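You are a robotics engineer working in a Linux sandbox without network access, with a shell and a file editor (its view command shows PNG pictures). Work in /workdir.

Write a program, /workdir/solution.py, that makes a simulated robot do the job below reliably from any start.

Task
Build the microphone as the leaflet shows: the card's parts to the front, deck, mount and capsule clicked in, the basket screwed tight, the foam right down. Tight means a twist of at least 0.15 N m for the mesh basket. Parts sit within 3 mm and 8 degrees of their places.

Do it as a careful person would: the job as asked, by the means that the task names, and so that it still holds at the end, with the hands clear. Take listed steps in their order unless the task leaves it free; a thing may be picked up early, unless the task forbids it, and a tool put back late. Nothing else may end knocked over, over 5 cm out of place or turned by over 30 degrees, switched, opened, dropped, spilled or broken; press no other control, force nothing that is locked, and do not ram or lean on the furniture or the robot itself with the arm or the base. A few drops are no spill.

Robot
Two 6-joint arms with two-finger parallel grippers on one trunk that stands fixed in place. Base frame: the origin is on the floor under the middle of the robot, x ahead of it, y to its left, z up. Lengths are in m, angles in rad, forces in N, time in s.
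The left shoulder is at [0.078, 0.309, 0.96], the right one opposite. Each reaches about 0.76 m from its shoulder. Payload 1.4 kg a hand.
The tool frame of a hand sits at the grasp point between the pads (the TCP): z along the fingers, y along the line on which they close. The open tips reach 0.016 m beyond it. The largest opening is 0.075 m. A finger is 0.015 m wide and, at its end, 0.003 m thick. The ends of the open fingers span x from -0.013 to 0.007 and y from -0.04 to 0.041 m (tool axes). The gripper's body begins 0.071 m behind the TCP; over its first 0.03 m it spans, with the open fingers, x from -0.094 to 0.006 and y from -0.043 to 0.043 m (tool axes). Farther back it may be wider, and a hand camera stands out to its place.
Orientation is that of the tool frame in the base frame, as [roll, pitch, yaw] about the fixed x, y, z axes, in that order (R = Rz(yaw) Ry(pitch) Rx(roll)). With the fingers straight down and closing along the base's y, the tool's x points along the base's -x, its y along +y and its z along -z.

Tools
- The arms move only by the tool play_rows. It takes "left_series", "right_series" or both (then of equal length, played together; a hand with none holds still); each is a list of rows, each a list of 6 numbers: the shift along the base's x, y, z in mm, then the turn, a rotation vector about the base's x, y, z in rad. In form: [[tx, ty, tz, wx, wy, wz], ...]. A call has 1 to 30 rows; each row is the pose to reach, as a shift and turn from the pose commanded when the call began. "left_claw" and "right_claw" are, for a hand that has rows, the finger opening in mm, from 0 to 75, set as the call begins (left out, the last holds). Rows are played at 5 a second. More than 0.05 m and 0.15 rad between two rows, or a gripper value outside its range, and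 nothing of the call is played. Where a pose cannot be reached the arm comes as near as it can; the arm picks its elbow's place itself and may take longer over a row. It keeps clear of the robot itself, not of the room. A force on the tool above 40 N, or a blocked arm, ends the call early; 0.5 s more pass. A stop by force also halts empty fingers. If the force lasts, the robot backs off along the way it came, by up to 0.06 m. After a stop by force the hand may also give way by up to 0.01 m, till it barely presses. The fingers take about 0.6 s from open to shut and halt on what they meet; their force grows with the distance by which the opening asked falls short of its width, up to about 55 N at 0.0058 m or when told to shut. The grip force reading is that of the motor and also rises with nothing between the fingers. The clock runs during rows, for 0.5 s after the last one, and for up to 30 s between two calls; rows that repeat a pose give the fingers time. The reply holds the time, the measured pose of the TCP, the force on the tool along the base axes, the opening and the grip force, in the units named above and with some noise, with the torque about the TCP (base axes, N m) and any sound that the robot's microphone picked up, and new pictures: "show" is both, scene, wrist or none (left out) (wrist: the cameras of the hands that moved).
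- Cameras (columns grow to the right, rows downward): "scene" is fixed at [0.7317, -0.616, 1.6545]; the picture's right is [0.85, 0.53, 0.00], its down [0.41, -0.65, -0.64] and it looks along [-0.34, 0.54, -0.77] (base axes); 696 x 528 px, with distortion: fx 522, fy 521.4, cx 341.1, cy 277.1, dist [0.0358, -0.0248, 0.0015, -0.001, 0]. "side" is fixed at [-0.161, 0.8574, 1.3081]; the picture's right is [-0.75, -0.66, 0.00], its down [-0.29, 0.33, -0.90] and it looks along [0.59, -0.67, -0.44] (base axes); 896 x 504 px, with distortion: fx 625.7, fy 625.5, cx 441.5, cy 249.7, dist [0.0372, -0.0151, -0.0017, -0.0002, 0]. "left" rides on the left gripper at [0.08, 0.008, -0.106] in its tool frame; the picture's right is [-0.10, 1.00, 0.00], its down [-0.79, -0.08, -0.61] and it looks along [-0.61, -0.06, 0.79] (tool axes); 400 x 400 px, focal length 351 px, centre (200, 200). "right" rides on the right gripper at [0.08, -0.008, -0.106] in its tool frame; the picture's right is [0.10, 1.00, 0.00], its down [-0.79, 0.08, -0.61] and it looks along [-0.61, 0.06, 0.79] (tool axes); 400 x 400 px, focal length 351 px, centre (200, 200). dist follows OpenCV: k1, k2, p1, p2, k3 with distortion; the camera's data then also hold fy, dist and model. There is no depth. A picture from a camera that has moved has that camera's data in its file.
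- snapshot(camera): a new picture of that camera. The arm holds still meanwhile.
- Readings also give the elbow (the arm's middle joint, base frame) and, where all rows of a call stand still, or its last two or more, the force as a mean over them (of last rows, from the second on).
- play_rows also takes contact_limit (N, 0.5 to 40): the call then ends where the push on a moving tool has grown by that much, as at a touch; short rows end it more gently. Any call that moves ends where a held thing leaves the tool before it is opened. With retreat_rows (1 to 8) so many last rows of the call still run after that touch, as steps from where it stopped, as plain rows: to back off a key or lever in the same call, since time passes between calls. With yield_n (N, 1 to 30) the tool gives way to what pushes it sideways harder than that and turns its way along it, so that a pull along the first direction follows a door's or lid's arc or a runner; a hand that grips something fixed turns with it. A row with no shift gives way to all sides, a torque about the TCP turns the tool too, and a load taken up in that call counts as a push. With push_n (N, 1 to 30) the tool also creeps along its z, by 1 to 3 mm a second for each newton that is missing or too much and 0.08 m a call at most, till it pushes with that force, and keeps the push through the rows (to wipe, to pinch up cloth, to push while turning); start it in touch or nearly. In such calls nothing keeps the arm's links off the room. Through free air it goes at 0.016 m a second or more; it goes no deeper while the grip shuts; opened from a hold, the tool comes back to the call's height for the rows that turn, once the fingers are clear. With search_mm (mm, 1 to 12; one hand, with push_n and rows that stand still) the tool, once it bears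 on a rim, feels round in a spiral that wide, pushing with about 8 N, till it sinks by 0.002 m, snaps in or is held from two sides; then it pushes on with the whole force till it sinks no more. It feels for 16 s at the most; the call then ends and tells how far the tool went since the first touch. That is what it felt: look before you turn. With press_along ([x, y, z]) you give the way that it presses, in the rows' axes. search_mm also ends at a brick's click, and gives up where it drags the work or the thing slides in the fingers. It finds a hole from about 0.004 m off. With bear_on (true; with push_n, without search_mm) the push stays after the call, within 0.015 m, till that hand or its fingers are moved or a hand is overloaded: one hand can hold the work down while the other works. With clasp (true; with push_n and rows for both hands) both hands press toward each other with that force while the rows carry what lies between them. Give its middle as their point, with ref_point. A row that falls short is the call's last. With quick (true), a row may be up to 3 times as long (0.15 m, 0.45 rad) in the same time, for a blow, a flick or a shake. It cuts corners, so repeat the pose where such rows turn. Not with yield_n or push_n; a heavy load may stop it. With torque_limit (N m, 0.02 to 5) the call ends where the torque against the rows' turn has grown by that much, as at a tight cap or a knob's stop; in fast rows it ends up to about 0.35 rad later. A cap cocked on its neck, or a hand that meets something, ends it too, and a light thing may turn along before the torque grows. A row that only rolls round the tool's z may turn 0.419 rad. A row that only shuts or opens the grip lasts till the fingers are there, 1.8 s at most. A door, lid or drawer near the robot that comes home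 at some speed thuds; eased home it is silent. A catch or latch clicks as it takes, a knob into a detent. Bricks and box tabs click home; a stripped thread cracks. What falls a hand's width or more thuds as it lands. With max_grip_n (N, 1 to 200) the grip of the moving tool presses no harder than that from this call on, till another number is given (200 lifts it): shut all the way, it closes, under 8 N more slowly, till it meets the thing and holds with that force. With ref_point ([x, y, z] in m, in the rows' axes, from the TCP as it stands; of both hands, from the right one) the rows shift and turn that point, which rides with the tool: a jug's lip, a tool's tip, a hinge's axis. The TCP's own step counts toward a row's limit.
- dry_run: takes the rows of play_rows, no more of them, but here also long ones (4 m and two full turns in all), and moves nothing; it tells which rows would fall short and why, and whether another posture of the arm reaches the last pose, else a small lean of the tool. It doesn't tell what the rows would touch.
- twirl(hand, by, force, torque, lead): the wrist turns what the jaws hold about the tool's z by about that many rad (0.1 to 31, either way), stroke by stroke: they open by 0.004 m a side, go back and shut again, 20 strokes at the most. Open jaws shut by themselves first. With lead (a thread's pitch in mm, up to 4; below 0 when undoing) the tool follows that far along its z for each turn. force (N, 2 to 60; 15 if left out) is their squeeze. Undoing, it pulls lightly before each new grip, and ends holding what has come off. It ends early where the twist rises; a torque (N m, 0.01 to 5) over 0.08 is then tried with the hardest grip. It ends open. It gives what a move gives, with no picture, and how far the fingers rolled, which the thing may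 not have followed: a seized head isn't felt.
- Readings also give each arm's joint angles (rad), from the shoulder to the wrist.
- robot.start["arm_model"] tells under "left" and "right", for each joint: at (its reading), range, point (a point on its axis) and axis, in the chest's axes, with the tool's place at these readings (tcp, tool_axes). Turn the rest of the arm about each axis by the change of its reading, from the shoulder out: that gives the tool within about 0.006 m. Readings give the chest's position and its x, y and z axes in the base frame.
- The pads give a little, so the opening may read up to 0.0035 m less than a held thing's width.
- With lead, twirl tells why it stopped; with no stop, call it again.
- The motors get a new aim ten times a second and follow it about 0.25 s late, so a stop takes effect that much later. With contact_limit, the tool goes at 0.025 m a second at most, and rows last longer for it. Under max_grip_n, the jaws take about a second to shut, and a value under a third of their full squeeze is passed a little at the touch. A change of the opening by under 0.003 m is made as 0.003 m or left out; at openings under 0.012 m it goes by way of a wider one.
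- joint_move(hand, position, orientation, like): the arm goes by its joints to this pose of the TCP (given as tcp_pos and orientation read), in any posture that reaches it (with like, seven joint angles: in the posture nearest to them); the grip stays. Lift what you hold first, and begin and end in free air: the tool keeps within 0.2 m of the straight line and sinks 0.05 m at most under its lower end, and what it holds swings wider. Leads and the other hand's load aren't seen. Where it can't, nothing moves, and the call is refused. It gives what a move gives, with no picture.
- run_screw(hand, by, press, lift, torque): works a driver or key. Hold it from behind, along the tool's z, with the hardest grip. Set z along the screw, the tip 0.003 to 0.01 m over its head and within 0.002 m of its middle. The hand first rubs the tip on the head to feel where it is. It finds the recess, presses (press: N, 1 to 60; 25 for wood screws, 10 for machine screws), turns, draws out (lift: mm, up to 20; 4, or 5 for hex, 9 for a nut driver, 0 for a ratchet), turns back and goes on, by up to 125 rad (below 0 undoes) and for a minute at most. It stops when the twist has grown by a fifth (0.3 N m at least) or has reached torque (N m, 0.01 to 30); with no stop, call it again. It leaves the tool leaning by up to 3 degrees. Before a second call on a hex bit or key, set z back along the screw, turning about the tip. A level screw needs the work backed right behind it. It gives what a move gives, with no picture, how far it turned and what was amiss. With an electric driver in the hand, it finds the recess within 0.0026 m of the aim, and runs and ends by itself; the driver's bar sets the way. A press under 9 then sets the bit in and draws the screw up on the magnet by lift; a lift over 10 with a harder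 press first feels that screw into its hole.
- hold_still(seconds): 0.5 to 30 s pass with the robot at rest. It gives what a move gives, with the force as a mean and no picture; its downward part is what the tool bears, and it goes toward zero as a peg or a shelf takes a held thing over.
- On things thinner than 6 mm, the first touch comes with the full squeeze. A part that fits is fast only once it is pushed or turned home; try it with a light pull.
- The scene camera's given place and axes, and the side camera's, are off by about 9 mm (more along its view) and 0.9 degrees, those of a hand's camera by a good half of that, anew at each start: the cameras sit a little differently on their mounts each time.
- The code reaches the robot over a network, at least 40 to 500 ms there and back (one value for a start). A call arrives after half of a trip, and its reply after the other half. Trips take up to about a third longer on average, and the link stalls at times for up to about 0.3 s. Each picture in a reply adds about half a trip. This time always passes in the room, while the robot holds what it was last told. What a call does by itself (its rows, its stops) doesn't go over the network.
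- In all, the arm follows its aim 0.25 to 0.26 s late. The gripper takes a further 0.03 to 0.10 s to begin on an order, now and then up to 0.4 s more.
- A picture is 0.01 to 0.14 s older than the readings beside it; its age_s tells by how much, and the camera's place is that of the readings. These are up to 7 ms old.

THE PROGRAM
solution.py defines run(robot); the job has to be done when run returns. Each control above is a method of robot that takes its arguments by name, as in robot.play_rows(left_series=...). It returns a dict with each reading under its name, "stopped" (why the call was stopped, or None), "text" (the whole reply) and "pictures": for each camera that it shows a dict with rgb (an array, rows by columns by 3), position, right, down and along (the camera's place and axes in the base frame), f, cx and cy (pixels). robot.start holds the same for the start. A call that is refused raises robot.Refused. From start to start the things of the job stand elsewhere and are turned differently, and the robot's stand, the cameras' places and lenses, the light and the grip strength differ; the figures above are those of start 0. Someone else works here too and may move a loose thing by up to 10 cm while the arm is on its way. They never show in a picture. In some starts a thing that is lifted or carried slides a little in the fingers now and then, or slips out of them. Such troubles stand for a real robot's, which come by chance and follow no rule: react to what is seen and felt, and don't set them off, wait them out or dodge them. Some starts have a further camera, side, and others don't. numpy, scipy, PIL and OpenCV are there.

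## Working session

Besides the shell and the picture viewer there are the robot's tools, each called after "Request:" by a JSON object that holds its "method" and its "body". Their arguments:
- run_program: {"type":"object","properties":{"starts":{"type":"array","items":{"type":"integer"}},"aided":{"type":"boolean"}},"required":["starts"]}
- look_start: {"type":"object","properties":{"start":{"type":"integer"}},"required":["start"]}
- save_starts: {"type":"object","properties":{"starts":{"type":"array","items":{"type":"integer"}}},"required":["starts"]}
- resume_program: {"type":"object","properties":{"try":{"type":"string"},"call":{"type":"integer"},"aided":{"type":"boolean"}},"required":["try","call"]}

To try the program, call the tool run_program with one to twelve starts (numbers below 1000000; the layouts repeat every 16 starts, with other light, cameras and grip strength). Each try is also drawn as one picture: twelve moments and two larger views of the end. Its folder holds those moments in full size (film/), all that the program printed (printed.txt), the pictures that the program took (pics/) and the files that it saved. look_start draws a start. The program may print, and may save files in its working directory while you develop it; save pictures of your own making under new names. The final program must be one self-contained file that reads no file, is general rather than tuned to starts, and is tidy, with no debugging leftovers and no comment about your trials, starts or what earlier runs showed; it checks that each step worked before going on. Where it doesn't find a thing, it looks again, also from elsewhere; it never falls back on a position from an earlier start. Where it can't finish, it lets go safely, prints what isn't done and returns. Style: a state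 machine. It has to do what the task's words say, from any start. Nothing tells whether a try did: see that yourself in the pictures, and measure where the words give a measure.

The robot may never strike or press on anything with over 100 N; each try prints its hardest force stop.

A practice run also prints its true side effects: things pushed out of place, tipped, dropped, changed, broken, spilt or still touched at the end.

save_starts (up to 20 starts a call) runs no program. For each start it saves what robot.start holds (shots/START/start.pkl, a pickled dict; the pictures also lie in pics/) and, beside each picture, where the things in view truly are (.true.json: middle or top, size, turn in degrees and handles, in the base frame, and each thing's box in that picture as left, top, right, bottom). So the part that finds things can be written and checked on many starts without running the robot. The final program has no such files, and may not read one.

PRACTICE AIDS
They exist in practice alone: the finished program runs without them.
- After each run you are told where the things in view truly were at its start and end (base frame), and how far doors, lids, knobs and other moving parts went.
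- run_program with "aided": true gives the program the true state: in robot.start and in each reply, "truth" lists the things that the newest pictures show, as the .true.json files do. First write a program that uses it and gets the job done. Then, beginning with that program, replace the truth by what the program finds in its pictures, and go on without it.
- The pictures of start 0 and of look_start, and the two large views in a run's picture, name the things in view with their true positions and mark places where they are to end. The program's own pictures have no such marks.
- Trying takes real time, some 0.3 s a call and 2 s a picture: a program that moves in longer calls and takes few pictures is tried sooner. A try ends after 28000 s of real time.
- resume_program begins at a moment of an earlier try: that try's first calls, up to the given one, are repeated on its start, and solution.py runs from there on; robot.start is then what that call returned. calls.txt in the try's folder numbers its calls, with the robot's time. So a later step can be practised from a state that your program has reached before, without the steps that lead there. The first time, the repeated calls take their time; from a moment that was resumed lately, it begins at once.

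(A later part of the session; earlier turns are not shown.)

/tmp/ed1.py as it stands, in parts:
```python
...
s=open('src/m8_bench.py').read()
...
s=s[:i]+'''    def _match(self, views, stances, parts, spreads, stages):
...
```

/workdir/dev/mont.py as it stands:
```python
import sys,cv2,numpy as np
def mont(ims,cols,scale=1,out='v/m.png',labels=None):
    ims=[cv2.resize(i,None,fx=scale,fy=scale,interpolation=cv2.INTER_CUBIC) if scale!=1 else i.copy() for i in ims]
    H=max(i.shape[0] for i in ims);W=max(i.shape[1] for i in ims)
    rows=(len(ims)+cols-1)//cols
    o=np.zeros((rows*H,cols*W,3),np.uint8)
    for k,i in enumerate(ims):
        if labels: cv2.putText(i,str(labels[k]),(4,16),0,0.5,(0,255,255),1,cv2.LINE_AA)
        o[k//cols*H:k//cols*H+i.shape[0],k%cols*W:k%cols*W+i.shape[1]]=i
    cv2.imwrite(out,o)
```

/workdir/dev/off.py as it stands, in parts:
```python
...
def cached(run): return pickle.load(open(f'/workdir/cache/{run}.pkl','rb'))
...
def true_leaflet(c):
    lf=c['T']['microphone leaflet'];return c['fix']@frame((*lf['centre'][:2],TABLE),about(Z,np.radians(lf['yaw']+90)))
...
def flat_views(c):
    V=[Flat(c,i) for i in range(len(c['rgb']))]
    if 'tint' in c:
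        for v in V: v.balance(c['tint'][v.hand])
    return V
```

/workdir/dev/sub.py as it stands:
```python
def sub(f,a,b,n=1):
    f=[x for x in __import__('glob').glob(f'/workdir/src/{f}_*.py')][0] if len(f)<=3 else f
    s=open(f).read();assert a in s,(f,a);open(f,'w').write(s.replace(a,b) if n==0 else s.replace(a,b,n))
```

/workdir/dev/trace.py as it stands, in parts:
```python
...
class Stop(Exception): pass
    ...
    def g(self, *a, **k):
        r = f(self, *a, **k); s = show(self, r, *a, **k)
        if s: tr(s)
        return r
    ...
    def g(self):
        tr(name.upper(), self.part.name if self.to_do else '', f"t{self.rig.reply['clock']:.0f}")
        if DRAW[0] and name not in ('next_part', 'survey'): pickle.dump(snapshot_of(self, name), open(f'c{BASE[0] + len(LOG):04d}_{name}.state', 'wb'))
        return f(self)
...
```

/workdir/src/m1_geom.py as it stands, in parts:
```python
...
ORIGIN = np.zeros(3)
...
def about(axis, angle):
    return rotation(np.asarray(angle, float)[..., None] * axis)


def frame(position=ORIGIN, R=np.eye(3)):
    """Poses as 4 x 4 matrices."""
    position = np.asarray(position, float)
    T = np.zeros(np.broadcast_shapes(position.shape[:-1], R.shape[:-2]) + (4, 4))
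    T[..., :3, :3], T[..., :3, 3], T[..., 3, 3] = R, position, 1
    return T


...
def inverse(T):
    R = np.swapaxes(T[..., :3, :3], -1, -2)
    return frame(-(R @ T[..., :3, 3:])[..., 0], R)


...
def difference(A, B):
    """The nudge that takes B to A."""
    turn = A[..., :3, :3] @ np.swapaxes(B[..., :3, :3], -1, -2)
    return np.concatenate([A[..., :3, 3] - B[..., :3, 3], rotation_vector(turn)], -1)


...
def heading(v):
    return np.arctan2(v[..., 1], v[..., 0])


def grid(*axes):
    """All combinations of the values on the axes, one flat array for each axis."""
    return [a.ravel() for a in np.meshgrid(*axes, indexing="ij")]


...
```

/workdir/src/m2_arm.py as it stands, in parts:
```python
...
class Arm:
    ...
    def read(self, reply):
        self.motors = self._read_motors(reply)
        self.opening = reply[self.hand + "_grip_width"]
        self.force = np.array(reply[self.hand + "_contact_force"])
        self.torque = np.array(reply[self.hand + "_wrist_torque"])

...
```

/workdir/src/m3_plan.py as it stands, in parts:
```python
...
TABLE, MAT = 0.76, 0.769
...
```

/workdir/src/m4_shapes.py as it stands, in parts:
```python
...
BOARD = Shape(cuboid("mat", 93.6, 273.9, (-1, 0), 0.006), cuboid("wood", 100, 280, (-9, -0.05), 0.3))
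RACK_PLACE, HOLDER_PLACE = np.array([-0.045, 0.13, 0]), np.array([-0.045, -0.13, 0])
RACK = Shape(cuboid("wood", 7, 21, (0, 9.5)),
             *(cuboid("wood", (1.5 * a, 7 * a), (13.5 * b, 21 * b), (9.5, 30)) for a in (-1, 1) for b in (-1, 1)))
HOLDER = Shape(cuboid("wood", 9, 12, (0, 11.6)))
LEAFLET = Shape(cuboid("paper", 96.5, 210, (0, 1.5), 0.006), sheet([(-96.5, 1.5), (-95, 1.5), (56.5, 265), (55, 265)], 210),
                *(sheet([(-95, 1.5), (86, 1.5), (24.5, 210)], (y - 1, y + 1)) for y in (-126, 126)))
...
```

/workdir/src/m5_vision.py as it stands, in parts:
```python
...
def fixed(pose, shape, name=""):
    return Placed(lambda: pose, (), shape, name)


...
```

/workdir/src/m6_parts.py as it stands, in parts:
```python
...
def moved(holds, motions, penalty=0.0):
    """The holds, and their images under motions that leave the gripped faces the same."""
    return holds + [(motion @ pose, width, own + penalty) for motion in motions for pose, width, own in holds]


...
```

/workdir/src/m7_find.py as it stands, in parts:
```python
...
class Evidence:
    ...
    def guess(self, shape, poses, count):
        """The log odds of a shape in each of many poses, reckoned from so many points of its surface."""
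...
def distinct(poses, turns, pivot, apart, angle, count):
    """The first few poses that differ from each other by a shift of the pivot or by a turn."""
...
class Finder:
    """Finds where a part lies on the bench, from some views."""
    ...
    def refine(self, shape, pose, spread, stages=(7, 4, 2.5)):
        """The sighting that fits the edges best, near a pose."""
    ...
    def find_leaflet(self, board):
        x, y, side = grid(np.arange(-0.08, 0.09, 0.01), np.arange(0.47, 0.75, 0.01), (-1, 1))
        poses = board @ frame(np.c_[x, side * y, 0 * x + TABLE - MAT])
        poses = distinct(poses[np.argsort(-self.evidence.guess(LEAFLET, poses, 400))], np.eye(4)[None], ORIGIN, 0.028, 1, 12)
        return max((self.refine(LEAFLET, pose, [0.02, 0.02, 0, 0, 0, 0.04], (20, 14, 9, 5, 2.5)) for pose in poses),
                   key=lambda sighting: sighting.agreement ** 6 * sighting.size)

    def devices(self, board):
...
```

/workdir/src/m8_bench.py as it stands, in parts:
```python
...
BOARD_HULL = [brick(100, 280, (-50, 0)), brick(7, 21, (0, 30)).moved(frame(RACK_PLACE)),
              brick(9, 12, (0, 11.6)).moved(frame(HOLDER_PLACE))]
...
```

```bash
cd /workdir && cat > dev/leaf.py <<'EOF'
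exec(open('/workdir/dev/off.py').read())
ALL=[os.path.basename(f)[:-4] for f in sorted(glob.glob('/workdir/cache/0[0134]*.pkl')) if '004_' not in f]
def finder(run):
    c=cached(run);V=flat_views(c);B=c['board']
    th=[fixed(B,BOARD),fixed(B@frame(RACK_PLACE),RACK),fixed(B@frame(HOLDER_PLACE),HOLDER)]
    return c,V,Finder(V,th,[BOARD_HULL[0].moved(B)])
if __name__=='__main__' and sys.argv[0].endswith('leaf.py'):
  for run in ALL[int(sys.argv[1])::2]:
    c,V,F=finder(run)
    if 'microphone leaflet' not in c['T']: print(run,'no truth');continue
    t=true_leaflet(c);t0=time.time();s=F.find_leaflet(c['board']);dt=time.time()-t0;g=F.refine(LEAFLET,t,[0.005, 0.005, 0, 0, 0, 0.02],(5,2.5))
    L=inverse(c['board'])@t
    print(run[1:],f'rel({L[0,3]*1e3:.0f},{L[1,3]*1e3:.0f},{np.degrees(heading(L[:3,0])):.0f}) err',np.round(difference(s.pose,t)[[0,1,5]]*[1e3,1e3,57.3]),f'a{s.agreement:.2f} o{s.odds/max(s.size,1):.2f} n{s.size/1e3:.0f}k | true a{g.agreement:.2f} o{g.odds/max(g.size,1):.2f} n{g.size/1e3:.0f}k {dt:.0f}s',flush=True)
EOF
export OMP_NUM_THREADS=1; (python3 dev/leaf.py 0 > /tmp/l0 & python3 dev/leaf.py 1 > /tmp/l1; wait); sort /tmp/l0 /tmp/l1
```

```text
09_start0 rel(24,627,2) err [ 7.  5. -1.] a0.94 o0.21 n7k | true a0.85 o0.23 n7k 1s
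09_start1 rel(-3,555,4) err [ 16. 129.  -6.] a0.49 o0.20 n24k | true a0.82 o0.04 n73k 2s
09_start2 rel(16,576,-4) err [-2. -0.  1.] a0.82 o0.52 n41k | true a0.82 o0.52 n41k 1s
09_start3 rel(37,583,-0) err [ 5. -0. -0.] a0.99 o0.28 n42k | true a0.99 o0.28 n42k 1s
09_start4 rel(7,626,1) err [-5.  2.  1.] a0.92 o0.22 n18k | true a0.90 o0.24 n18k 1s
09_start5 rel(1,592,3) err [-1.  2.  1.] a0.72 o0.20 n27k | true a0.73 o0.20 n27k 2s
09_start6 rel(10,554,1) err [-3.  0.  1.] a0.91 o0.19 n37k | true a0.91 o0.19 n37k 1s
09_start7 rel(41,513,1) err [15.  7. -4.] a0.74 o0.11 n75k | true a0.91 o0.13 n81k 1s
10_start24 rel(26,536,1) err [2. 0. 0.] a0.96 o0.38 n58k | true a0.97 o0.38 n58k 1s
10_start25 rel(-15,634,-1) err [2. 1. 0.] a0.82 o0.41 n27k | true a0.82 o0.41 n27k 1s
10_start26 rel(15,609,4) err [ 8.  3. -2.] a0.74 o0.24 n38k | true a0.81 o0.23 n38k 1s
10_start27 rel(-14,563,-0) err [-0.  1.  1.] a0.94 o0.37 n27k | true a0.94 o0.37 n27k 2s
10_start28 rel(26,553,-3) err [-2.  1.  0.] a0.99 o0.45 n29k | true a0.99 o0.45 n29k 1s
10_start29 rel(-9,574,-2) err [ 7.  1. -0.] a0.74 o-0.12 n35k | true a0.68 o-0.12 n35k 1s
10_start30 rel(-2,638,-4) err [-1.  0.  0.] a0.98 o0.59 n35k | true a0.97 o0.59 n35k 1s
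10_start31 rel(-0,592,4) err [ 5.  0. -1.] a0.89 o0.35 n29k | true a0.88 o0.35 n29k 1s
30_start2 rel(16,576,-4) err [-2. -0.  1.] a0.72 o0.01 n22k | true a0.73 o0.01 n22k 1s
30_start3 rel(37,583,0) err [ 4. -0. -0.] a0.98 o0.13 n37k | true a0.98 o0.13 n37k 1s
30_start4 rel(7,626,1) err [-5.  1.  1.] a0.91 o0.36 n6k | true a0.91 o0.36 n6k 1s
30_start8 rel(26,536,1) err [ 3. -0.  0.] a0.95 o0.24 n55k | true a0.95 o0.24 n55k 1s
38_start2 rel(16,576,-4) err [-0. -0.  0.] a0.77 o0.28 n38k | true a0.77 o0.28 n38k 1s
38_start3 rel(37,583,-0) err [ 4. -0. -0.] a0.98 o0.11 n64k | true a0.97 o0.11 n64k 1s
38_start4 rel(7,626,1) err [-5.  1.  1.] a0.93 o0.11 n10k | true a0.94 o0.11 n10k 1s
38_start8 rel(26,536,1) err [ 2. -1.  0.] a0.96 o0.18 n45k | true a0.92 o0.17 n45k 1s
43_start0 rel(24,627,2) err [ 6.  1. -1.] a0.94 o0.69 n8k | true a0.93 o0.69 n9k 1s
43_start5 rel(1,592,3) err [0. 1. 0.] a0.77 o0.33 n38k | true a0.78 o0.33 n38k 2s
43_start6 rel(10,554,1) err [-37.  -2.   1.] a0.70 o-0.18 n22k | true a0.90 o0.14 n21k 1s
43_start8 rel(26,536,1) err [ 2. -1.  0.] a0.96 o0.26 n44k | true a0.93 o0.27 n45k 1s
44_start33 rel(-3,555,4) err [1. 1. 0.] a0.93 o0.16 n48k | true a0.93 o0.16 n48k 1s
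44_start39 rel(41,513,1) err [ -5. 174.  -0.] a0.37 o-0.23 n9k | true a0.65 o-0.40 n57k 1s
44_start39_34 rel(41,513,1) err [ 7.  2. -0.] a0.98 o-0.08 n39k | true a0.98 o-0.08 n39k 1s
44_start45 rel(-9,574,-2) err [6. 0. 0.] a0.79 o-0.12 n44k | true a0.79 o-0.12 n44k 1s
44_start46 rel(-2,638,-4) err [-1.  1.  0.] a0.98 o0.50 n13k | true a0.98 o0.50 n13k 1s
44_start47 rel(-0,592,4) err [14.  5. -4.] a0.54 o0.00 n44k | true a0.85 o0.06 n47k 1s
44_start5 rel(1,592,3) err [0. 1. 0.] a0.78 o0.31 n38k | true a0.78 o0.31 n38k 1s
```

```bash
cd /workdir && cat > /tmp/e.py <<'EOF'
exec(open('dev/sub.py').read())
sub('m7','''        x, y, side = grid(np.arange(-0.08, 0.09, 0.01), np.arange(0.47, 0.75, 0.01), (-1, 1))
        poses = board @ frame(np.c_[x, side * y, 0 * x + TABLE - MAT])
        poses = distinct(poses[np.argsort(-self.evidence.guess(LEAFLET, poses, 400))], np.eye(4)[None], ORIGIN, 0.028, 1, 12)
        return max((self.refine(LEAFLET, pose, [0.02, 0.02, 0, 0, 0, 0.04], (20, 14, 9, 5, 2.5)) for pose in poses),
                   key=lambda sighting: sighting.agreement ** 6 * sighting.size)
''','''        """The best sighting of the leaflet, which stands beside the board."""
        def best_near(poses):
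            return max((self.refine(LEAFLET, pose, [0.02, 0.02, 0, 0, 0, 0.04], (20, 14, 9, 5, 2.5)) for pose in poses),
                       key=lambda sighting: sighting.agreement ** 6 * sighting.size)

        x, y, side = grid((-0.03, 0.015, 0.06), np.arange(0.47, 0.72, 0.025), (-1, 1))
        rough = best_near(board @ frame(np.c_[x, side * y, 0 * x + TABLE - MAT])).pose
        x, yaw = grid((-0.02, 0, 0.02), (-0.06, 0, 0.06))
        return best_near(rough @ frame(X * x[:, None], about(Z, yaw)))
''')
EOF
python3 /tmp/e.py; export OMP_NUM_THREADS=1; (python3 dev/leaf.py 0 > /tmp/l0 & python3 dev/leaf.py 1 > /tmp/l1; wait); sort /tmp/l0 /tmp/l1 | cut -c1-11,28-200 | awk '{print $0}' | sed 's/o-\?[0-9.]* //g'
```

```text
09_start0 r [ 7.  2. -1.] a0.89 n7k | true a0.85 n7k 6s
09_start1 r [ 5.  8. -1.] a0.79 n69k | true a0.82 n73k 9s
09_start2 rr [-2. -0.  1.] a0.82 n41k | true a0.82 n41k 8s
09_start3 rr [ 5. -0. -0.] a0.99 n42k | true a0.99 n42k 8s
09_start4 r[-5.  1.  1.] a0.92 n18k | true a0.90 n18k 9s
09_start5 r[-2.  2.  1.] a0.73 n27k | true a0.73 n27k 9s
09_start6 r [-3.  0.  1.] a0.91 n37k | true a0.91 n37k 9s
09_start7 r [ 6.  1. -0.] a0.93 n80k | true a0.91 n81k 9s
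10_start24 r [2. 0. 0.] a0.96 n58k | true a0.97 n58k 10s
10_start25 err [2. 1. 0.] a0.82 n27k | true a0.82 n27k 9s
10_start26 r [ 6.  1. -0.] a0.82 n38k | true a0.81 n38k 9s
10_start27 err [-0.  1.  1.] a0.94 n27k | true a0.94 n27k 9s
10_start28 rr [-2.  1.  0.] a0.99 n29k | true a0.99 n29k 8s
10_start29 rr [ 7.  0. -0.] a0.74 n35k | true a0.68 n35k 11s
10_start30 rr [-1.  0.  0.] a0.98 n35k | true a0.97 n35k 10s
10_start31 r [ 5.  0. -1.] a0.89 n29k | true a0.88 n29k 8s
30_start2 rr [-30.   1.   1.] a0.73 n22k | true a0.73 n22k 9s
30_start3 r [ 4. -0. -0.] a0.99 n37k | true a0.98 n37k 9s
30_start4 r[-5.  1.  1.] a0.92 n6k | true a0.91 n6k 11s
30_start8 r [ 3. -0.  0.] a0.95 n55k | true a0.95 n55k 7s
38_start2 rr [-0. -0.  0.] a0.77 n38k | true a0.77 n38k 8s
38_start3 rr [ 5. -0. -0.] a0.98 n64k | true a0.97 n64k 8s
38_start4 r[-5.  1.  1.] a0.93 n10k | true a0.94 n10k 8s
38_start8 r [ 2. -1.  0.] a0.96 n45k | true a0.92 n45k 9s
43_start0 r [ 6. -0. -1.] a0.93 n9k | true a0.93 n9k 8s
43_start5 r[-0.  1.  0.] a0.78 n37k | true a0.78 n38k 9s
43_start6 r [-1.  0.  0.] a0.92 n21k | true a0.90 n21k 9s
43_start8 r [ 2. -1.  0.] a0.97 n44k | true a0.93 n45k 7s
44_start33 r [1. 1. 0.] a0.94 n48k | true a0.93 n48k 8s
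44_start39 r [10.  0. -0.] a0.81 n55k | true a0.65 n57k 9s
44_start39_ err [ 7.  2. -0.] a0.98 n39k | true a0.98 n39k 7s
44_start45 rr [6. 0. 0.] a0.79 n44k | true a0.79 n44k 7s
44_start46 rr [-1.  1.  0.] a0.98 n13k | true a0.98 n13k 7s
44_start47 r [ 5.  0. -1.] a0.85 n48k | true a0.85 n47k 7s
44_start5 r[-1.  1.  0.] a0.78 n38k | true a0.78 n38k 8s
```

```bash
cd /workdir && cat src/m2_arm.py src/md_job.py
```

```text
# ----------------------------------------------------------------------------- the arms

STIFFNESS = np.array([80., 80, 80, 10, 10, 10])
FRICTION_LAG = np.array([[7., 22, 14, 20, 18, 17], [7, 32, 20, 23, 18, 17]]) * 1e-3
JOINT_JERK = np.array([1., 2, 2, 2.5, 2.5, 2.5]) * 1e-3
JOINT_SETS = np.array(list(itertools.product((0., 1.), repeat=6)))[1:]
HAND_MASS_CENTRE = np.array([-0.03, 0, -0.1])
WIDE_OPEN = 0.075

# What the readings leave out: joint offsets, the shoulder's and the camera's seats, and sag.
ARM_ERROR_MEAN = np.r_[np.zeros(10), -0.008, np.zeros(7), 0.028, 0.0, 0.125, 0.15, 0.15]
ARM_ERROR_SPREAD = np.r_[0.02, 0.02, 0.02, 0.045, 0.035, 0.035, [0.006] * 3, 0.006, 0.01, 0.002,
                         0.005, 0.004, 0.008, [0.008] * 3, 0.02, 0.015, 0.05, 0.04, 0.03]


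class Trouble(Exception):
    """A step did not work out."""


class Unknown:
    """A Gaussian belief about some numbers, with the best guess in value."""

    def __init__(self, spread, mean=0.0):
        self.root = np.diag(spread)
        self.mean = np.zeros(len(spread)) + mean
        self.value = self.mean.copy()


def compliance(q, point):
    """How far the TCP gives for each newton of an upright force at a point of the tool."""
    return norm(jacobian(q)[..., :3, :] @ (jacobian(q, point)[..., 2, :] / STIFFNESS)[..., None] @ np.ones(1))


def bent_joints(motors, errors):
    """True joint angles for motor angles, given the arm's errors."""
    tool, places, axes = chain(motors)
    levers = transform(tool, HAND_MASS_CENTRE)[..., None, :] - places
    load = (axes * np.cross(levers, -Z)).sum(-1)
    return motors + errors[..., :6] + load * np.insert(errors[..., 18:], 0, 0, -1)


class Arm:
    """One arm: its readings, its last command and the calibration that links them to the room."""

    def __init__(self, hand, reply):
        self.hand = hand
        self.errors = Unknown(ARM_ERROR_SPREAD, ARM_ERROR_MEAN)
        self.trim = np.eye(4)
        self.lag = FRICTION_LAG
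        self.read(reply)
        self.command = self.motors
        picture = reply["pictures"][hand]
        camera = frame(picture["position"], np.array([picture[k] for k in ("right", "down", "along")]).T)
        self.mount = inverse(self.nominal_pose(self.motors)) @ camera
        self.held, self.grip, self.width, self.burden = None, np.eye(4), 0.0, 0.0

    def _read_motors(self, reply):
        q = np.array(reply[self.hand + "_joint angles"])[[0, 1, 3, 4, 5, 6]]
        q = (q - [0, 0, 0, 0, np.pi / 2, 0]) * JOINT_SIGN[self.hand]
        roll, pitch, yaw = reply[self.hand + "_orientation"]
        pose = frame(reply[self.hand + "_tcp_pos"], about(Z, yaw) @ about(Y, pitch) @ about(X, roll))
        weight = np.array([7., 7, 7, 1, 1, 1])
        A = np.vstack([jacobian(q) * weight[:, None], np.eye(6)])
        b = np.r_[difference(pose, self.nominal_pose(q)) * weight, np.zeros(6)]
        return q + np.linalg.lstsq(A, b, rcond=None)[0]

    def read(self, reply):
        self.motors = self._read_motors(reply)
        self.opening = reply[self.hand + "_grip_width"]
        self.force = np.array(reply[self.hand + "_contact_force"])
        self.torque = np.array(reply[self.hand + "_wrist_torque"])

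    def nominal_pose(self, motors):
        return shifted(chain(motors)[0], SHOULDER[self.hand])

    def base(self, errors=None):
        errors = self.errors.value if errors is None else errors
        return shifted(small_motion(errors[..., 6:12]), SHOULDER[self.hand])

    def camera_seat(self, errors=None):
        errors = self.errors.value if errors is None else errors
        return self.mount @ small_motion(errors[..., 12:18])

    def joints(self):
        return bent_joints(self.motors, self.errors.value)

    def pose(self, q=None):
        return self.base() @ chain(self.joints() if q is None else q)[0] @ self.trim

    def motors_for(self, q):
        motors = q - self.errors.value[:6]
        return motors - (bent_joints(motors, self.errors.value) - q)

    def solve(self, poses):
        """True joint angles for tool poses, and how far they stay within the joints' ranges."""
        q = solve_joints(inverse(self.base()) @ poses @ inverse(self.trim))
        motors = q - self.errors.value[:6]
        room = np.minimum(motors - JOINT_LOW, JOINT_HIGH - motors).min(-1)
        return np.nan_to_num(q), np.nan_to_num(room, nan=-1.0)

    def joints_for(self, poses):
        q, room = self.solve(poses)
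        if np.min(room) < -0.03:
            raise Trouble("a pose is out of reach")
        return q


class Rig:
    """Both arms, driven in joint space through the robot's pose rows."""

    def __init__(self, robot):
        self.robot = robot
        self.reply = robot.start
        self.arms = {hand: Arm(hand, robot.start) for hand in HANDS}
        self.sounds = collections.Counter()

    def other(self, arm):
        return next(a for a in self.arms.values() if a is not arm)

    def call(self, control, **arguments):
        self.reply = getattr(self.robot, control)(**arguments)
        for arm in self.arms.values():
            arm.read(self.reply)
        self.sounds.update(re.findall(r"\w+", str(self.reply.get("heard"))))
        return self.reply

    def clips(self):
        """How many clips are fast, going by the sounds of their catching and letting go."""
        return self.sounds["snap"] - self.sounds["pop"]

    def synchronise(self, arm):
        """Make the robot's idea of the commanded pose the same as this program's."""
        motors = np.clip(arm.motors, JOINT_LOW - 0.04, JOINT_HIGH + 0.04)
        T = arm.nominal_pose(motors)
        angles = [np.arctan2(T[2, 1], T[2, 2]), -np.arcsin(T[2, 0]), np.arctan2(T[1, 0], T[0, 0])]
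        arm.command, arm.burden = motors, 0.0
        self.call("joint_move", hand=arm.hand, position=T[:3, 3].tolist(), orientation=[float(a) for a in angles],
                  like=list(self.reply[arm.hand + "_joint angles"]))

    def play(self, arm, commands, **options):
        """Play motor commands, one for each row. Returns why the robot stopped early, or None."""
        commands = np.clip(commands, JOINT_LOW - 0.04, JOINT_HIGH + 0.04)
        rows = [arm.command]
        for command in commands:
            step = difference(arm.nominal_pose(command), arm.nominal_pose(rows[-1]))
            parts = 1 + int(max(norm(step[:3]) / 0.042, norm(step[3:]) / 0.13))
            rows.extend(np.linspace(rows[-1], command, parts + 1)[1:])
        for first in range(1, len(rows), 30):
            batch = np.array(rows[first:first + 30])
            series = difference(arm.nominal_pose(batch), arm.nominal_pose(arm.command)) * [1e3, 1e3, 1e3, 1, 1, 1]
            reply = self.call("play_rows", **{arm.hand + "_series": series.tolist()}, **options)
            arm.command = batch[-1]
            if reply["stopped"] or "out of reach" in reply["text"]:
                self.synchronise(arm)
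                return reply["stopped"] or "out of reach"
        return None

    def follow(self, arm, path, push=None, free=True, **options):
        """Move along true joint angles, leading each joint by what its friction and its load hold back.

        push is a force and torque on the tool's surroundings, for each row, that is kept up at the end.
        After a free move, what the joints fell short by improves the estimate of their friction.
        """
        path = np.asarray(path)
        steps = np.diff([arm.joints(), *path], axis=0)
        way = np.sign(steps) * (np.abs(steps).sum(0) > 0.0015)
        motors = arm.motors_for(path)
        wrench = np.r_[Z * arm.burden, ORIGIN] + (0 if push is None else push)
        strained = motors + np.einsum("...ij,...i->...j", jacobian(path), wrench) / STIFFNESS
        commands = strained + np.where(way > 0, arm.lag[0], arm.lag[1]) * way
        stopped = self.play(arm, [*commands, commands[-1], commands[-1], *[strained[-1]] * (1 + bool(arm.burden))], **options)
        if stopped:
            raise Trouble(f"a move ended early ({stopped})")
        if free and push is None and not arm.burden:
            short = np.clip((motors[-1] - arm.motors) * way[-1], -0.01, 0.01)
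            arm.lag = np.clip(arm.lag + 0.7 * short * [way[-1] > 0, way[-1] < 0], -0.005, 0.055)

    def glide(self, arm, goal, step=0.01, **options):
        """Move the tool to a pose in a straight line."""
        start = arm.pose()
        change = difference(goal, start)
        rows = 2 + int((norm(change[:3]) + 0.1 * norm(change[3:])) / step)
        t = np.linspace(0, 1, rows + 1)[1:, None]
        self.follow(arm, arm.joints_for(nudged(start, change * (1.5 * t - 0.5 * t ** 3))), **options)

    def settle(self, arm, goal, point=ORIGIN, tolerance=0.0005, tries=8, upright=0.7):
        """Bring a point of the tool to its place by small steps of as few joints as will do."""
        weight = np.array([1, 1, upright, 0.03, 0.03, 0.03])
        for _ in range(tries):
            error = difference(goal @ frame(point), arm.pose() @ frame(point)) * weight
            J = jacobian(arm.joints(), point) * weight[:, None]
            used = J * JOINT_SETS[:, None]
            steps = np.linalg.solve(np.swapaxes(used, 1, 2) @ used + 1e-5 * np.eye(6), (error @ used)[..., None])[..., 0]
            left = np.hypot(norm(steps @ J.T - error), norm(JOINT_SETS * norm(J.T) * JOINT_JERK))
            if norm(error) < max(tolerance, left.min()):
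                break
            self.follow(arm, [arm.joints() + steps[left.argmin()]])
        return norm(difference(goal @ frame(point), arm.pose() @ frame(point))[:3])

    def relax(self, arm):
        """Take the strain out of the joints."""
        arm.burden = 0.0
        self.play(arm, np.linspace(arm.command, arm.motors, 5)[1:])

    def grip(self, arm, opening, force=200, rows=1):
        options = {arm.hand + "_claw": float(np.clip(opening, 0, WIDE_OPEN) * 1e3), "max_grip_n": force}
        return self.play(arm, [arm.command] * rows, **options)

    def photograph(self, *arms):
        """New pictures from these arms' cameras."""
        rows = {arm.hand + "_series": [[0.0] * 6] for arm in arms}
        return self.call("play_rows", show="wrist", **rows)["pictures"]


# ----------------------------------------------------------------------------- the job

MOST_TROUBLES, MOST_MOVES, MOST_PUSHES, MOST_DARING = 9, 14, 4, 2
SEATED = 0.0022


class State(enum.Enum):
    SURVEY = "survey"
    LOCATE = "locate"
    CHOOSE = "choose"
    TAKE = "take"
    SET_DOWN = "set_down"
    INSERT = "insert"
    CHECK = "check"
    PUSH_HOME = "push_home"
    TIGHTEN = "tighten"
    NEXT_PART = "next_part"
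    RECOVER = "recover"
    FINISH = "finish"
    GIVE_UP = "give_up"


class Job:
    """The state machine. Each state is a method that does one step, checks it and returns the next state."""

    def __init__(self, robot):
        self.robot, self.rig = robot, Rig(robot)
        self.bench = Bench(self.rig)
        self.hands = Hands(self.bench)
        self.scout, self.fitter = Scout(self.hands), Fitter(self.hands)
        self.screwer = Screwer(self.fitter, next(part for part in self.bench.parts if part.shape is BASKET))
        self.to_do = list(self.bench.parts)
        self.site = self.move = self.aim = None
        self.counts = collections.Counter()

    @property
    def part(self):
        return self.to_do[0]

    def run(self, state=State.SURVEY):
        while state:
            try:
                state = getattr(self, state.value)()
            except (Trouble, self.robot.Refused) as trouble:
                print(f"{state.value}: {trouble}")
                state = self.after(state, trouble)
        print("Not done: " + ", ".join(part.name for part in self.to_do) if self.to_do else "The microphone is built.")

    def after(self, state, trouble):
        """The state that deals with a trouble."""
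        if isinstance(trouble, Lost):
            self.bench.lose(trouble.part)
        elif state in (State.TAKE, State.SET_DOWN, State.INSERT):
            self.bench.failures.append((self.move.arm.hand, self.aim))
        self.counts["troubles"] += 1
        if state in (State.FINISH, State.GIVE_UP):
            return state if self.counts["troubles"] < MOST_TROUBLES + 3 else None
        return State.RECOVER if self.counts["troubles"] <= MOST_TROUBLES else State.GIVE_UP

    def survey(self):
        for arm in self.rig.arms.values():
            self.rig.synchronise(arm)
        self.bench.lost = self.scout.survey()
        return State.LOCATE

    def locate(self):
        for part in list(self.bench.lost):
            self.scout.locate(part)
            self.bench.lost.remove(part)
        return State.CHOOSE

    def choose(self):
        part, bench = self.part, self.bench
        if not bench.holder(part):
            if part.is_guided():
                return State.CHECK
            if part.shape is MOUNT and abs(part.pose[2, 2]) < 0.7:
                self.scout.tell_ends(part)
        self.counts["moves"] += 1
        if part is bench.foot and self.site is None:
            self.site = Chooser(bench, part).building_site()
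        for daring in range(MOST_DARING + 1):
            chooser = Chooser(bench, part, daring)
            if part is bench.foot:
                self.move = chooser.toward(self.site) if self.counts["moves"] < 6 else None
            else:
                self.move = chooser.next_move() if self.counts["moves"] <= MOST_MOVES else None
            if not self.move and chooser.holder:
                self.move = chooser.putting_down()
            if self.move:
                return State.TAKE
            if part is bench.foot and not chooser.holder:
                return State.NEXT_PART
        if not bench.holder(part):
            bench.lose(part)
        raise Trouble(f"no hand has a way to move the {part.name}")

    def take(self):
        arm = self.move.arm
        self.aim = self.part.pose @ inverse(self.move.turn) @ self.move.hold
        if arm.held:
            arm.grip = arm.grip @ inverse(self.move.turn)
        else:
            self.hands.take(self.part, self.move)
            self.hands.lift(arm)
        return State.INSERT if self.move.goal is None else State.SET_DOWN

    def set_down(self):
        self.aim = self.move.goal @ self.move.hold
        self.hands.put(self.move.arm, self.move.goal)
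        return State.CHOOSE

    def insert(self):
        self.aim = self.part.home() @ self.move.hold
        self.fitter.insert(self.move.arm, self.move.through)
        return State.CHECK

    def check(self):
        part = self.part
        self.fitter.measure(part, self.scout.face(part))
        if part not in self.bench.built:
            self.bench.built.append(part)
        clipped = self.bench.open_clips(part) <= 0
        if part.shape is BASKET and not (self.counts["tight"] and clipped):
            return State.TIGHTEN if part.rise() < part.engaged + SEATED else State.PUSH_HOME
        return State.NEXT_PART if part.rise() < SEATED and (clipped or not part.click) else State.PUSH_HOME

    def push_home(self):
        part = self.part
        self.counts["pushes"] += 1
        if self.counts["pushes"] > MOST_PUSHES:
            return State.GIVE_UP
        move = Chooser(self.bench, part).straight_home(part.turns[:1]) if part.squeeze else None
        if move:
            self.hands.take(part, move)
            self.fitter.push_home(move.arm)
            self.hands.let_go(move.arm)
        else:
            self.fitter.tamp(part)
        return State.CHECK

    def tighten(self):
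        self.screwer.tighten()
        self.counts["tight"] = 1
        return State.CHECK

    def next_part(self):
        self.to_do.pop(0)
        self.counts.clear()
        self.bench.failures.clear()
        return State.CHOOSE if self.to_do else State.FINISH

    def recover(self):
        for arm in self.rig.arms.values():
            self.hands.come_clear(arm)
        return State.SURVEY if self.bench.foot.pose is None else State.LOCATE

    def finish(self):
        for arm in self.rig.arms.values():
            self.hands.park(arm)

    def give_up(self):
        for arm in self.rig.arms.values():
            self.hands.come_clear(arm)
            if arm.held:
                self.hands.lay_down(arm)
        return State.FINISH


def run(robot):
    Job(robot).run()
```

```bash
cd /workdir && cat src/mc_fitter.py src/m6_parts.py
```

```text
# ----------------------------------------------------------------------------- fitting parts

CLICK_FORCES = np.array([18, 21, 24, 28, 32])


def pushing(forces, lever):
    """Wrenches at the TCP for downward forces that act at the end of a lever from it."""
    down = -Z * np.asarray(forces, float)[..., None]
    return np.concatenate(np.broadcast_arrays(down, np.cross(lever, down)), -1)


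class Fitter:
    """Puts parts into the microphone with one hand, while the other hand's camera watches."""

    def __init__(self, hands):
        self.hands, self.bench, self.rig = hands, hands.bench, hands.rig

    @staticmethod
    def height(arm):
        """How far the held part is above its home."""
        return (inverse(arm.held.home()) @ arm.pose() @ arm.grip)[2, 3]

    @staticmethod
    def tool_for(arm, rise):
        """The tool's pose that has the held part so far above its home."""
        return arm.held.home() @ frame(Z * rise) @ inverse(arm.grip)

    @staticmethod
    def pitched(arm, q, rise):
        """Joint angles from which the held part is higher by the shoulder's pitch alone."""
        return q + np.multiply.outer(rise / jacobian(q, arm.grip[:3, 3])[2, 1], np.eye(6)[1])

    def look(self, arm, stages=FROM_NEAR):
        """Measure the held part against the microphone with both cameras."""
        self.hands.check_grip(arm)
        arms, part, stack = [arm, self.rig.other(arm)], arm.held, self.bench.beneath(arm.held)
        grip = arm.grip
        seen = self.bench.examine(arms, [part, *stack], stages=stages)
        if np.average([seen[p].quality for p in stack], weights=[seen[p].points + 1 for p in stack]) < GOOD_MATCH:
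            raise Lost(self.bench.foot)
        if seen[part].quality < 0.6:
            if not self.hands.find_in_hand(arm, arms):
                raise Trouble(f"the {part.name} does not show in the hand")
            self.bench.examine(arms, [part, *stack], stages=FROM_NEAR)
        slide = difference(arm.grip, grip)
        if norm(slide[:3]) > 0.008 or norm(slide[3:]) > 0.15:
            raise Trouble(f"the {part.name} has slid in the fingers")

    def hover(self, arm, low):
        """Bring the held part over the microphone, and the other hand to watch it go down so low."""
        part = arm.held
        hover, lowest = self.tool_for(arm, part.mouths[0] + HOVER), self.tool_for(arm, low)
        self.hands.reach(arm, hover)
        mouth = transform(part.home(), Z * part.mouths[0])
        self.hands.watch(arm, mouth, [hover, lowest, backed_off(lowest, 0.04), shifted(lowest, -Z * 0.04)],
                         mouth - transform(hover, arm.camera_seat()[:3, 3]))
        self.look(arm, FROM_AFAR)

    def align(self, arm, mouth):
        """Bring the held part to where the shoulder's pitch alone takes it into a mouth at that height."""
        def above(rise):
            return arm.pose(self.pitched(arm, arm.joints_for(self.tool_for(arm, mouth)), rise))

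        self.rig.glide(arm, above(0.005), 0.004)
        for _ in range(4):
            self.rig.settle(arm, above(0.004), arm.grip[:3, 3], 0.0004, upright=0.25)
            self.look(arm)
            miss = difference(above(self.height(arm) - mouth) @ arm.grip, arm.pose() @ arm.grip)
            if norm(miss[:2]) < 0.0007 and norm(miss[3:]) < 0.035:
                return
        if norm(miss[:2]) > 0.003 or norm(miss[3:]) > 0.1:
            raise Trouble(f"the {arm.held.name} does not come into line")

    def sink(self, arm, rise):
        """Lower the held part to a height without moving it aside."""
        drop = rise - self.height(arm)
        steps = np.linspace(0, drop, 3 + int(abs(drop) / 0.002))[1:]
        self.rig.follow(arm, self.pitched(arm, arm.joints(), steps), free=False)

    def enter(self, arm, mouth):
        """Try to get the held part into a mouth at that height."""
        for _ in range(4):
            self.align(arm, mouth)
            self.sink(arm, mouth - 0.006)
            for force in (0, 3, 6):
                if force:
                    self.press(arm, force)
                if self.height(arm) < mouth - 0.0022 - 0.0001 * force:
                    return True
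            self.rig.relax(arm)
            self.sink(arm, mouth + 0.004)
        return False

    def lower(self, arm, rise):
        """Slide the held part down its guides to a height, or until it stops."""
        while (left := self.height(arm) - rise) > 0.002:
            self.rig.glide(arm, self.tool_for(arm, rise + max(left - 0.012, 0)), 0.004, free=False)
            if self.height(arm) - rise > left - 0.001:
                return

    def press(self, arm, force):
        """Push the held part straight down for a moment."""
        forces = force * np.array([0.3, 0.55, 0.75, 0.9, 1, 1, 1, 0.7, 0.35, 0])
        self.rig.follow(arm, [arm.joints()] * len(forces), pushing(forces, arm.pose()[:3, :3] @ arm.grip[:3, 3]))

    def click(self, arm, part, topmost):
        """Grip a part and push it ever harder, till all the clips up to the topmost part have caught."""
        for force in CLICK_FORCES[CLICK_FORCES >= part.click]:
            if self.bench.open_clips(topmost) > 0:
                self.rig.grip(arm, 0, max(part.squeeze, 2 * force))
                self.press(arm, force)

    def push_home(self, arm):
        """Push the held part to its seat."""
        part = arm.held
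        self.lower(arm, 0.002 if part.click else part.engaged)
        self.press(arm, 6 if part.click else 3)
        if part.click:
            self.click(arm, part, part)

    def insert(self, arm, through):
        """Bring the held part into its guides, and with through right down to its seat. Ends with it let go."""
        part = arm.held
        low = 0.0 if through else part.engaged
        self.hover(arm, low)
        if not self.enter(arm, part.mouths[0]):
            raise Trouble(f"the {part.name} does not go in")
        for mouth in part.mouths[1:]:
            self.lower(arm, mouth + 0.006)
            if mouth < part.engaged:
                self.align(arm, mouth)
                self.sink(arm, part.engaged)
            elif not self.enter(arm, mouth):
                self.sink(arm, mouth - 0.002)
        if through and part.click:
            self.push_home(arm)
        else:
            self.lower(arm, part.engaged)
            if part.click:
                self.press(arm, 3)
        self.hands.let_go(arm)

    def measure(self, part, arm):
        """See how far down its guides a part has gone."""
        seen = self.bench.examine([arm], [part, *self.bench.beneath(part)], {part: SEATING}, FROM_AFAR, part.way_home())
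        if seen[part].quality < GOOD_MATCH or not part.is_guided():
            raise Lost(part)
        part.pose = part.likest(part.pose, part.home())

    def tamp(self, part):
        """Press a part down by its top, with the fingertips."""
        arm, tool = Chooser(self.bench, part).tamping()
        self.hands.get_ready(arm, TAMPING_OPENING)
        self.hands.reach(arm, shifted(tool, Z * 0.03))
        self.rig.glide(arm, shifted(tool, Z * 0.004))
        self.rig.settle(arm, shifted(tool, Z * 0.003), Z * FINGER_TIP, 0.001)
        force = 2
        while force < 11 and (drop := tool[2, 3] - arm.pose()[2, 3]) < part.rise() + 0.003:
            push = pushing(force, tool[:3, :3] @ [TIP_HALF, 0, FINGER_TIP])
            self.rig.follow(arm, [arm.joints_for(shifted(tool, -Z * (drop + 0.002)))], push)
            force += 2 * (tool[2, 3] - arm.pose()[2, 3] < drop + 0.002)
        self.rig.relax(arm)
        self.rig.glide(arm, shifted(tool, Z * 0.02))


# ----------------------------------------------------------------------------- screwing the basket down

FREE_TWIST, RISING_TWIST, TIGHT_TWIST = 0.008, 0.01, 0.028
FREE_TURN, LONGEST_TURN, MOST_STROKES = 17.8, 32, 45


class Screwer:
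    """Turns the basket stroke by stroke. The soft joints fall short of a turn in proportion to the twist."""

    def __init__(self, fitter, basket):
        self.fitter, self.hands, self.bench, self.rig = fitter, fitter.hands, fitter.bench, fitter.rig
        self.basket, self.width = basket, basket.holds.widths[0]
        self.turned, self.shortfalls = 0.0, [FREE_TWIST] * 3

    def excess(self):
        """How much more the last step fell short than one on the free thread."""
        return self.shortfalls[-1] - min(np.median(self.shortfalls), 2 * FREE_TWIST)

    def is_near_seat(self):
        return self.turned > FREE_TURN or self.excess() > RISING_TWIST

    def twist(self, arm, first, last, push):
        """Turn the hand slowly clockwise round the basket's axis, from wherever the basket has drawn it."""
        def turn(angles):
            return frame(axis) @ turned(Z, -angles) @ frame(-axis) @ arm.pose()

        axis = self.basket.pose[:3, 3]
        rows = 3 + int(np.abs(arm.joints_for(turn(last)) - arm.joints())[:5].max() / 0.025)
        tools = turn(np.linspace(first, last, rows + 1)[1:])
        self.rig.follow(arm, arm.joints_for(tools), pushing(push, axis - tools[:, :3, 3]))

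    def stroke(self, arm, length):
        """Grip the basket, turn it by up to so much and let go. Returns whether it has become tight.

        A deck that jumps out of its clip turns along; it is turned back, and mostly catches again as the fingers open.
        """
        careful, clips, behind, tight = self.is_near_seat(), self.rig.clips(), 0.0, False
        step, squeeze, push = (0.04, 25, 12) if careful else (2 * STROKE_STEP, 14, 8)
        self.rig.grip(arm, 0, squeeze)
        if abs(arm.opening - self.width) > 0.005:
            raise Trouble("the fingers missed the basket")
        for _ in range(int(length / step + 0.01)):
            before = arm.pose()
            self.twist(arm, behind, behind + step, push)
            went = difference(before, arm.pose())[5]
            if self.rig.clips() < clips:
                self.twist(arm, 0, step / 2 - went - FREE_TWIST, push)
                break
            self.turned, behind = self.turned + went, behind + step - went
            self.shortfalls.append(behind)
            tight = careful and self.excess() >= TIGHT_TWIST
            if tight or careful != self.is_near_seat():
                break
        self.rig.relax(arm)
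        self.rig.grip(arm, self.width + STROKE_OPENING, rows=3)
        return tight

    def refasten(self, arm, tool):
        """Press the deck back into its clip, with the fingers reaching down past the basket to its ring."""
        deck = self.basket.base
        low = shifted(tool, Z * (deck.pose[2, 3] + 0.008 - transform(tool, [TIP_HALF, 0, FINGER_TIP])[2]))
        self.rig.glide(arm, low, 0.005)
        self.rig.settle(arm, low, Z * 0.01, 0.0007)
        arm.grip = inverse(arm.pose()) @ deck.pose
        self.fitter.click(arm, deck, self.basket)
        self.rig.relax(arm)
        self.rig.grip(arm, self.width + STROKE_OPENING, rows=3)
        self.rig.glide(arm, tool, 0.005)
        if self.bench.open_clips(self.basket) > 0:
            raise Trouble("the deck does not go back into its clip")

    def swing(self, arm, tools, goal):
        """Move the open hand along a stroke to the pose with that number."""
        path = arm.joints_for(tools)
        here = travel(arm.joints(), path).argmin()
        self.rig.follow(arm, path[np.linspace(here, goal, abs(here - goal) + 1).round().astype(int)])

    def tighten(self):
        """Screw the basket down until the twist shows it to be tight."""
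        basket = self.basket
        arm, holds = Chooser(self.bench, basket).screwing_stroke()
        if arm is None:
            raise Trouble("no hand can turn the basket")
        middle, tight = len(holds) // 2, False
        self.hands.get_ready(arm, self.width + LOOKING_OPENING)
        self.hands.reach(arm, backed_off(shifted(holds[middle], basket.pose[:3, 3]), STANDOFF))
        self.fitter.measure(basket, arm)
        tools = shifted(holds, basket.pose[:3, 3])
        self.rig.glide(arm, tools[middle])
        for _ in range(MOST_STROKES):
            if self.bench.open_clips(basket) > 0:
                self.swing(arm, tools, middle)
                self.refasten(arm, tools[middle])
            if tight or self.turned > LONGEST_TURN:
                break
            self.swing(arm, tools, 0)
            self.rig.settle(arm, tools[0], tolerance=0.0007, tries=3)
            tight = self.stroke(arm, (len(tools) - 1) * STROKE_STEP)
        self.swing(arm, tools, middle)
        self.hands.withdraw(arm)
        if not tight:
            self.turned = 0.0
            raise Trouble("the basket does not get tight")


# ----------------------------------------------------------------------------- the kit

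ALL_ROUND = np.arange(12) * np.pi / 6
ACROSS_WIDTH, ACROSS_FACES = np.array([0.5, -0.5]) * np.pi, np.array([0, np.pi])
TIP_HALF = 0.0068


class Holds(NamedTuple):
    """Tool poses in a part's frame, with the width between the fingers and a penalty for each."""
    poses: np.ndarray
    widths: np.ndarray
    penalties: np.ndarray


def hold_poses(azimuth, tilt, along, height):
    """Tool poses with the middle of the fingertips at a height, and so far beyond the part's axis."""
    axes = tool_axes(azimuth, tilt)
    tips = np.stack(np.broadcast_arrays(along * np.cos(azimuth), along * np.sin(azimuth), height), -1)
    return frame(tips - axes[..., 2] * FINGER_TIP, axes)


def hold_rows(width, azimuth, tilt, along, height, penalty):
    return [(pose, width / 1e3, penalty) for pose in hold_poses(azimuth, tilt, along, height)]


def from_above(width, azimuths, floor, overlap, penalty=0.0):
    """Holds whose fingers come down to a floor and cover so much of the part above it; lengths in mm."""
    azimuth, tilt = grid(azimuths, np.radians(np.arange(-30, 51, 10)))
    along = overlap / 2e3 * np.tan(tilt - 0.3)
    return hold_rows(width, azimuth, tilt, along, floor / 1e3 + TIP_HALF * np.abs(np.sin(tilt)), penalty)


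def from_aside(width, azimuths, height, past, penalty=0.0, sides=(-1, 1)):
    """Holds whose fingers reach so far past the part's axis at a height; lengths in mm."""
    azimuth, side, tilt = grid(azimuths, sides, np.radians(np.arange(50, 111, 10)))
    along = side * (past / 1e3 - TIP_HALF * np.abs(np.cos(tilt)))
    return hold_rows(width, azimuth, side * tilt, along, np.full(len(tilt), height / 1e3), penalty)


def moved(holds, motions, penalty=0.0):
    """The holds, and their images under motions that leave the gripped faces the same."""
    return holds + [(motion @ pose, width, own + penalty) for motion in motions for pose, width, own in holds]


def post(radius, low, high, pose=np.eye(4)):
    return Block(pose @ frame(Z * (low + high) / 2e3), np.array([radius, radius, (high - low) / 2]) / 1e3, True)


def brick(x, y, z):
    return box_between(*np.transpose([limits(extent) for extent in (x, y, z)]) / 1e3)


def tipped(shape, angle=90, roll=0):
    """The pose of a shape on the ground at the origin, rolled about its axis and then tipped forward; in degrees."""
    pose = turned(X, np.radians(angle)) @ turned(Z, np.radians(roll)) @ frame(-shape.centre)
    return shifted(pose, -Z * transform(pose, shape.corners)[:, 2].min())


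class Mark:
    """A dark rectangle in a round face at the top of a part, and the turns that change nothing else; in mm."""

    def __init__(self, half, surround, height, contrast, turns):
        points = np.transpose(grid(*(np.linspace(-a, a, 19) for a in surround), [height]))
        points = points[norm(points[:, :2] / surround) <= 1]
        inside = (np.abs(points[:, :2]) < half).all(1)
        self.points, self.weights = points / 1e3, ~inside / (~inside).sum() - inside / inside.sum()
        self.area, self.contrast, self.turns = 4e-6 * np.prod(half), contrast, np.array(turns)


class Part:
    """One part of the microphone: how it looks, how to hold it and where it belongs.

    turns lists the poses that leave it unchanged, rests the ways it is laid on level ground, leans the other
    ways it may lie there, nests its places on the board. It sits on its base at the height seat. On the way there it passes the mouths of its guides at
    those heights above the seat, and from engaged downward it stays in them by itself; all three in mm.
    It is gripped with the force squeeze, or only up to its width if that is 0, and clicks in at the force click.
    """

    def __init__(self, name, shape, hull, holds, turns, rests, base=None, seat=0, mouths=(0,), engaged=0, squeeze=25,
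                 click=0, weight=0, nests=(), leans=(), mark=None):
        self.name, self.shape, self.hull, self.turns, self.rests = name, shape, hull, np.array(turns), rests
        self.holds = Holds(*map(np.array, zip(*holds)))
        self.base, self.seat, self.mouths, self.engaged = base, seat / 1e3, np.array(mouths) / 1e3, engaged / 1e3
        self.squeeze, self.click, self.weight, self.nests, self.leans, self.mark = squeeze, click, weight, nests, leans, mark
        self.skin = np.vstack([block.skin() for block in hull])
        self.round = len(turns) > 2
        self.pose = None

    def home(self):
        return self.base.pose @ frame(Z * self.seat)

    def middle(self):
        return transform(self.pose, self.shape.centre)

    def is_guided(self):
        """Whether the part stands in line with its home, no higher than the first of its mouths."""
        if not self.base or self.base.pose is None or self.pose is None:
            return False
        local = inverse(self.home()) @ self.likest(self.pose, self.home())
        return norm(local[:2, 3]) < 0.008 and local[2, 2] > 0.95 and -0.006 < local[2, 3] < self.mouths[0] + 0.004

    def rise(self):
        """How far the part stands above its home."""
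        return (inverse(self.home()) @ self.likest(self.pose, self.home()))[2, 3]

    def way_home(self):
        """Poses on the part's way down through its guides."""
        return self.home() @ frame(Z * np.arange(0, self.mouths[0] + 0.003, 0.002)[:, None])

    def balls(self, pose):
        return np.c_[transform(pose, self.skin), np.zeros(len(self.skin))]

    def likest(self, pose, model):
        """The same pose of the part, described as nearly like a model pose as its symmetry allows."""
        poses = pose @ self.turns
        pose = poses[(poses[:, :3, :3] * model[:3, :3]).sum((1, 2)).argmax()]
        return pose @ turned(Z, heading((inverse(pose) @ model)[:2, 0])) if self.round else pose


def end_for_end(length):
    return frame(Z * length / 1e3, about(X, np.pi))


def kit():
    """The parts in the leaflet's order."""
    standing, half_turns, all_turns = np.eye(4), turned(Z, ACROSS_FACES), turned(Z, ALL_ROUND)
    disc = frame(Z * 0.0273)
    foot = Part("foot", FOOT,
                [post(56, 0, 16.3), post(23, 16.3, 54), *(brick(x, 4.4, (54, 128)) for x in ((13.5, 18.4), (-18.4, -13.5)))],
                from_above(36.8, ACROSS_WIDTH, 98, 24), [standing], [standing], squeeze=55, weight=13.3)
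    card = Part("card", CARD, [brick(16, 1.2, (0, 66)), brick(9.6, (-12.4, 0), (12, 43.4))],
                from_above(2.4, ACROSS_FACES, 52, 12) + from_above(32, ACROSS_WIDTH, 42, 20, 0.5)
                + [hold for height in (8, 15, 22, 30, 37, 44)
                   for hold in from_aside(32, ACROSS_WIDTH, height, min(7, 14.8 - height / 4.1), abs(height - 37) / 40)],
                [standing], [tipped(CARD, 104), tipped(CARD, -90)],
                foot, 54, [74], 57, 20, nests=frame(RACK_PLACE, about(Z, ACROSS_WIDTH)),
                leans=[tipped(CARD, 52), tipped(CARD, 90, 58), tipped(CARD, 90, -58)])
    tube = Part("tube", TUBE, [post(23, 0, 80)],
                moved(from_above(45.8, ALL_ROUND, 54, 24) + from_above(45.8, ALL_ROUND, 65, 13, 1.5)
                      + from_aside(45.8, ALL_ROUND, 56, 12), [end_for_end(79.7)]),
                [*all_turns, *(all_turns @ end_for_end(79.7))], [standing, tipped(TUBE)], foot, 48, [80, 6])
    deck = Part("deck", DECK, [post(23, 0, 15.2), post(19.6, 15.2, 21.6)], from_above(45.6, ALL_ROUND, 8, 8),
                half_turns, [standing], tube, 74, [6], 2, 55, 24,
                leans=[tipped(DECK, 180)], mark=Mark((8.3, 5.8), (10.3, 10.3), 21, 0.4, turned(Z, np.radians(np.arange(-90, 90, 1.5)))))
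    mount = Part("mount", MOUNT, [brick(8, 5.5, (0, 29))],
                 from_above(16, ACROSS_WIDTH, 16, 12) + from_above(11, ACROSS_FACES, 16, 12)
                 + moved(from_aside(16, ACROSS_WIDTH, 21, 3.7) + from_aside(11, ACROSS_FACES, 21, 6), [end_for_end(29)]),
                 half_turns, [standing, tipped(MOUNT), tipped(MOUNT, 90, 90)], deck, 10, [12], 5, 50, 18,
                 mark=Mark((4.3, 1.7), (7.5, 4.6), 29, 0.25, [standing, end_for_end(29)]))
    capsule = Part("capsule", CAPSULE, [post(16, -4.8, 4.8, disc @ turned(X, np.pi / 2)), brick(7, 4.7, (0, 13))],
                   from_above(32, ACROSS_WIDTH, 19, 16) + from_above(9.6, ACROSS_FACES, 24, 16, 0.5)
                   + moved(from_aside(32, ACROSS_WIDTH, 27, 3),
                           disc @ turned(Y, np.radians([-40, -20, 20, 40, 140, 160, 180, 200, 220])) @ inverse(disc), 1.0),
                   half_turns, [tipped(CAPSULE)], mount, 21, [8], 4, 40, 18,
                   nests=[frame(HOLDER_PLACE + Z * 0.0035, about(Z, np.pi / 2))])
    basket = Part("basket", BASKET, [post(23, 0, 70)],
                  from_above(45, ALL_ROUND, 40, 20) + moved(from_aside(45, ALL_ROUND, 42, 12), [end_for_end(66)]),
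                  all_turns, [standing, tipped(BASKET)], deck, 16, [59, 5.6], 6.5, 14)
    foam = Part("foam", FOAM, [post(29, 0, 64)], from_above(57.6, ALL_ROUND, 30, 20) + from_aside(57.6, ALL_ROUND, 35, 14),
                all_turns, [standing, tipped(FOAM)], basket, 16, [54], 46, 0)
    return [foot, card, tube, deck, mount, capsule, basket, foam]
```

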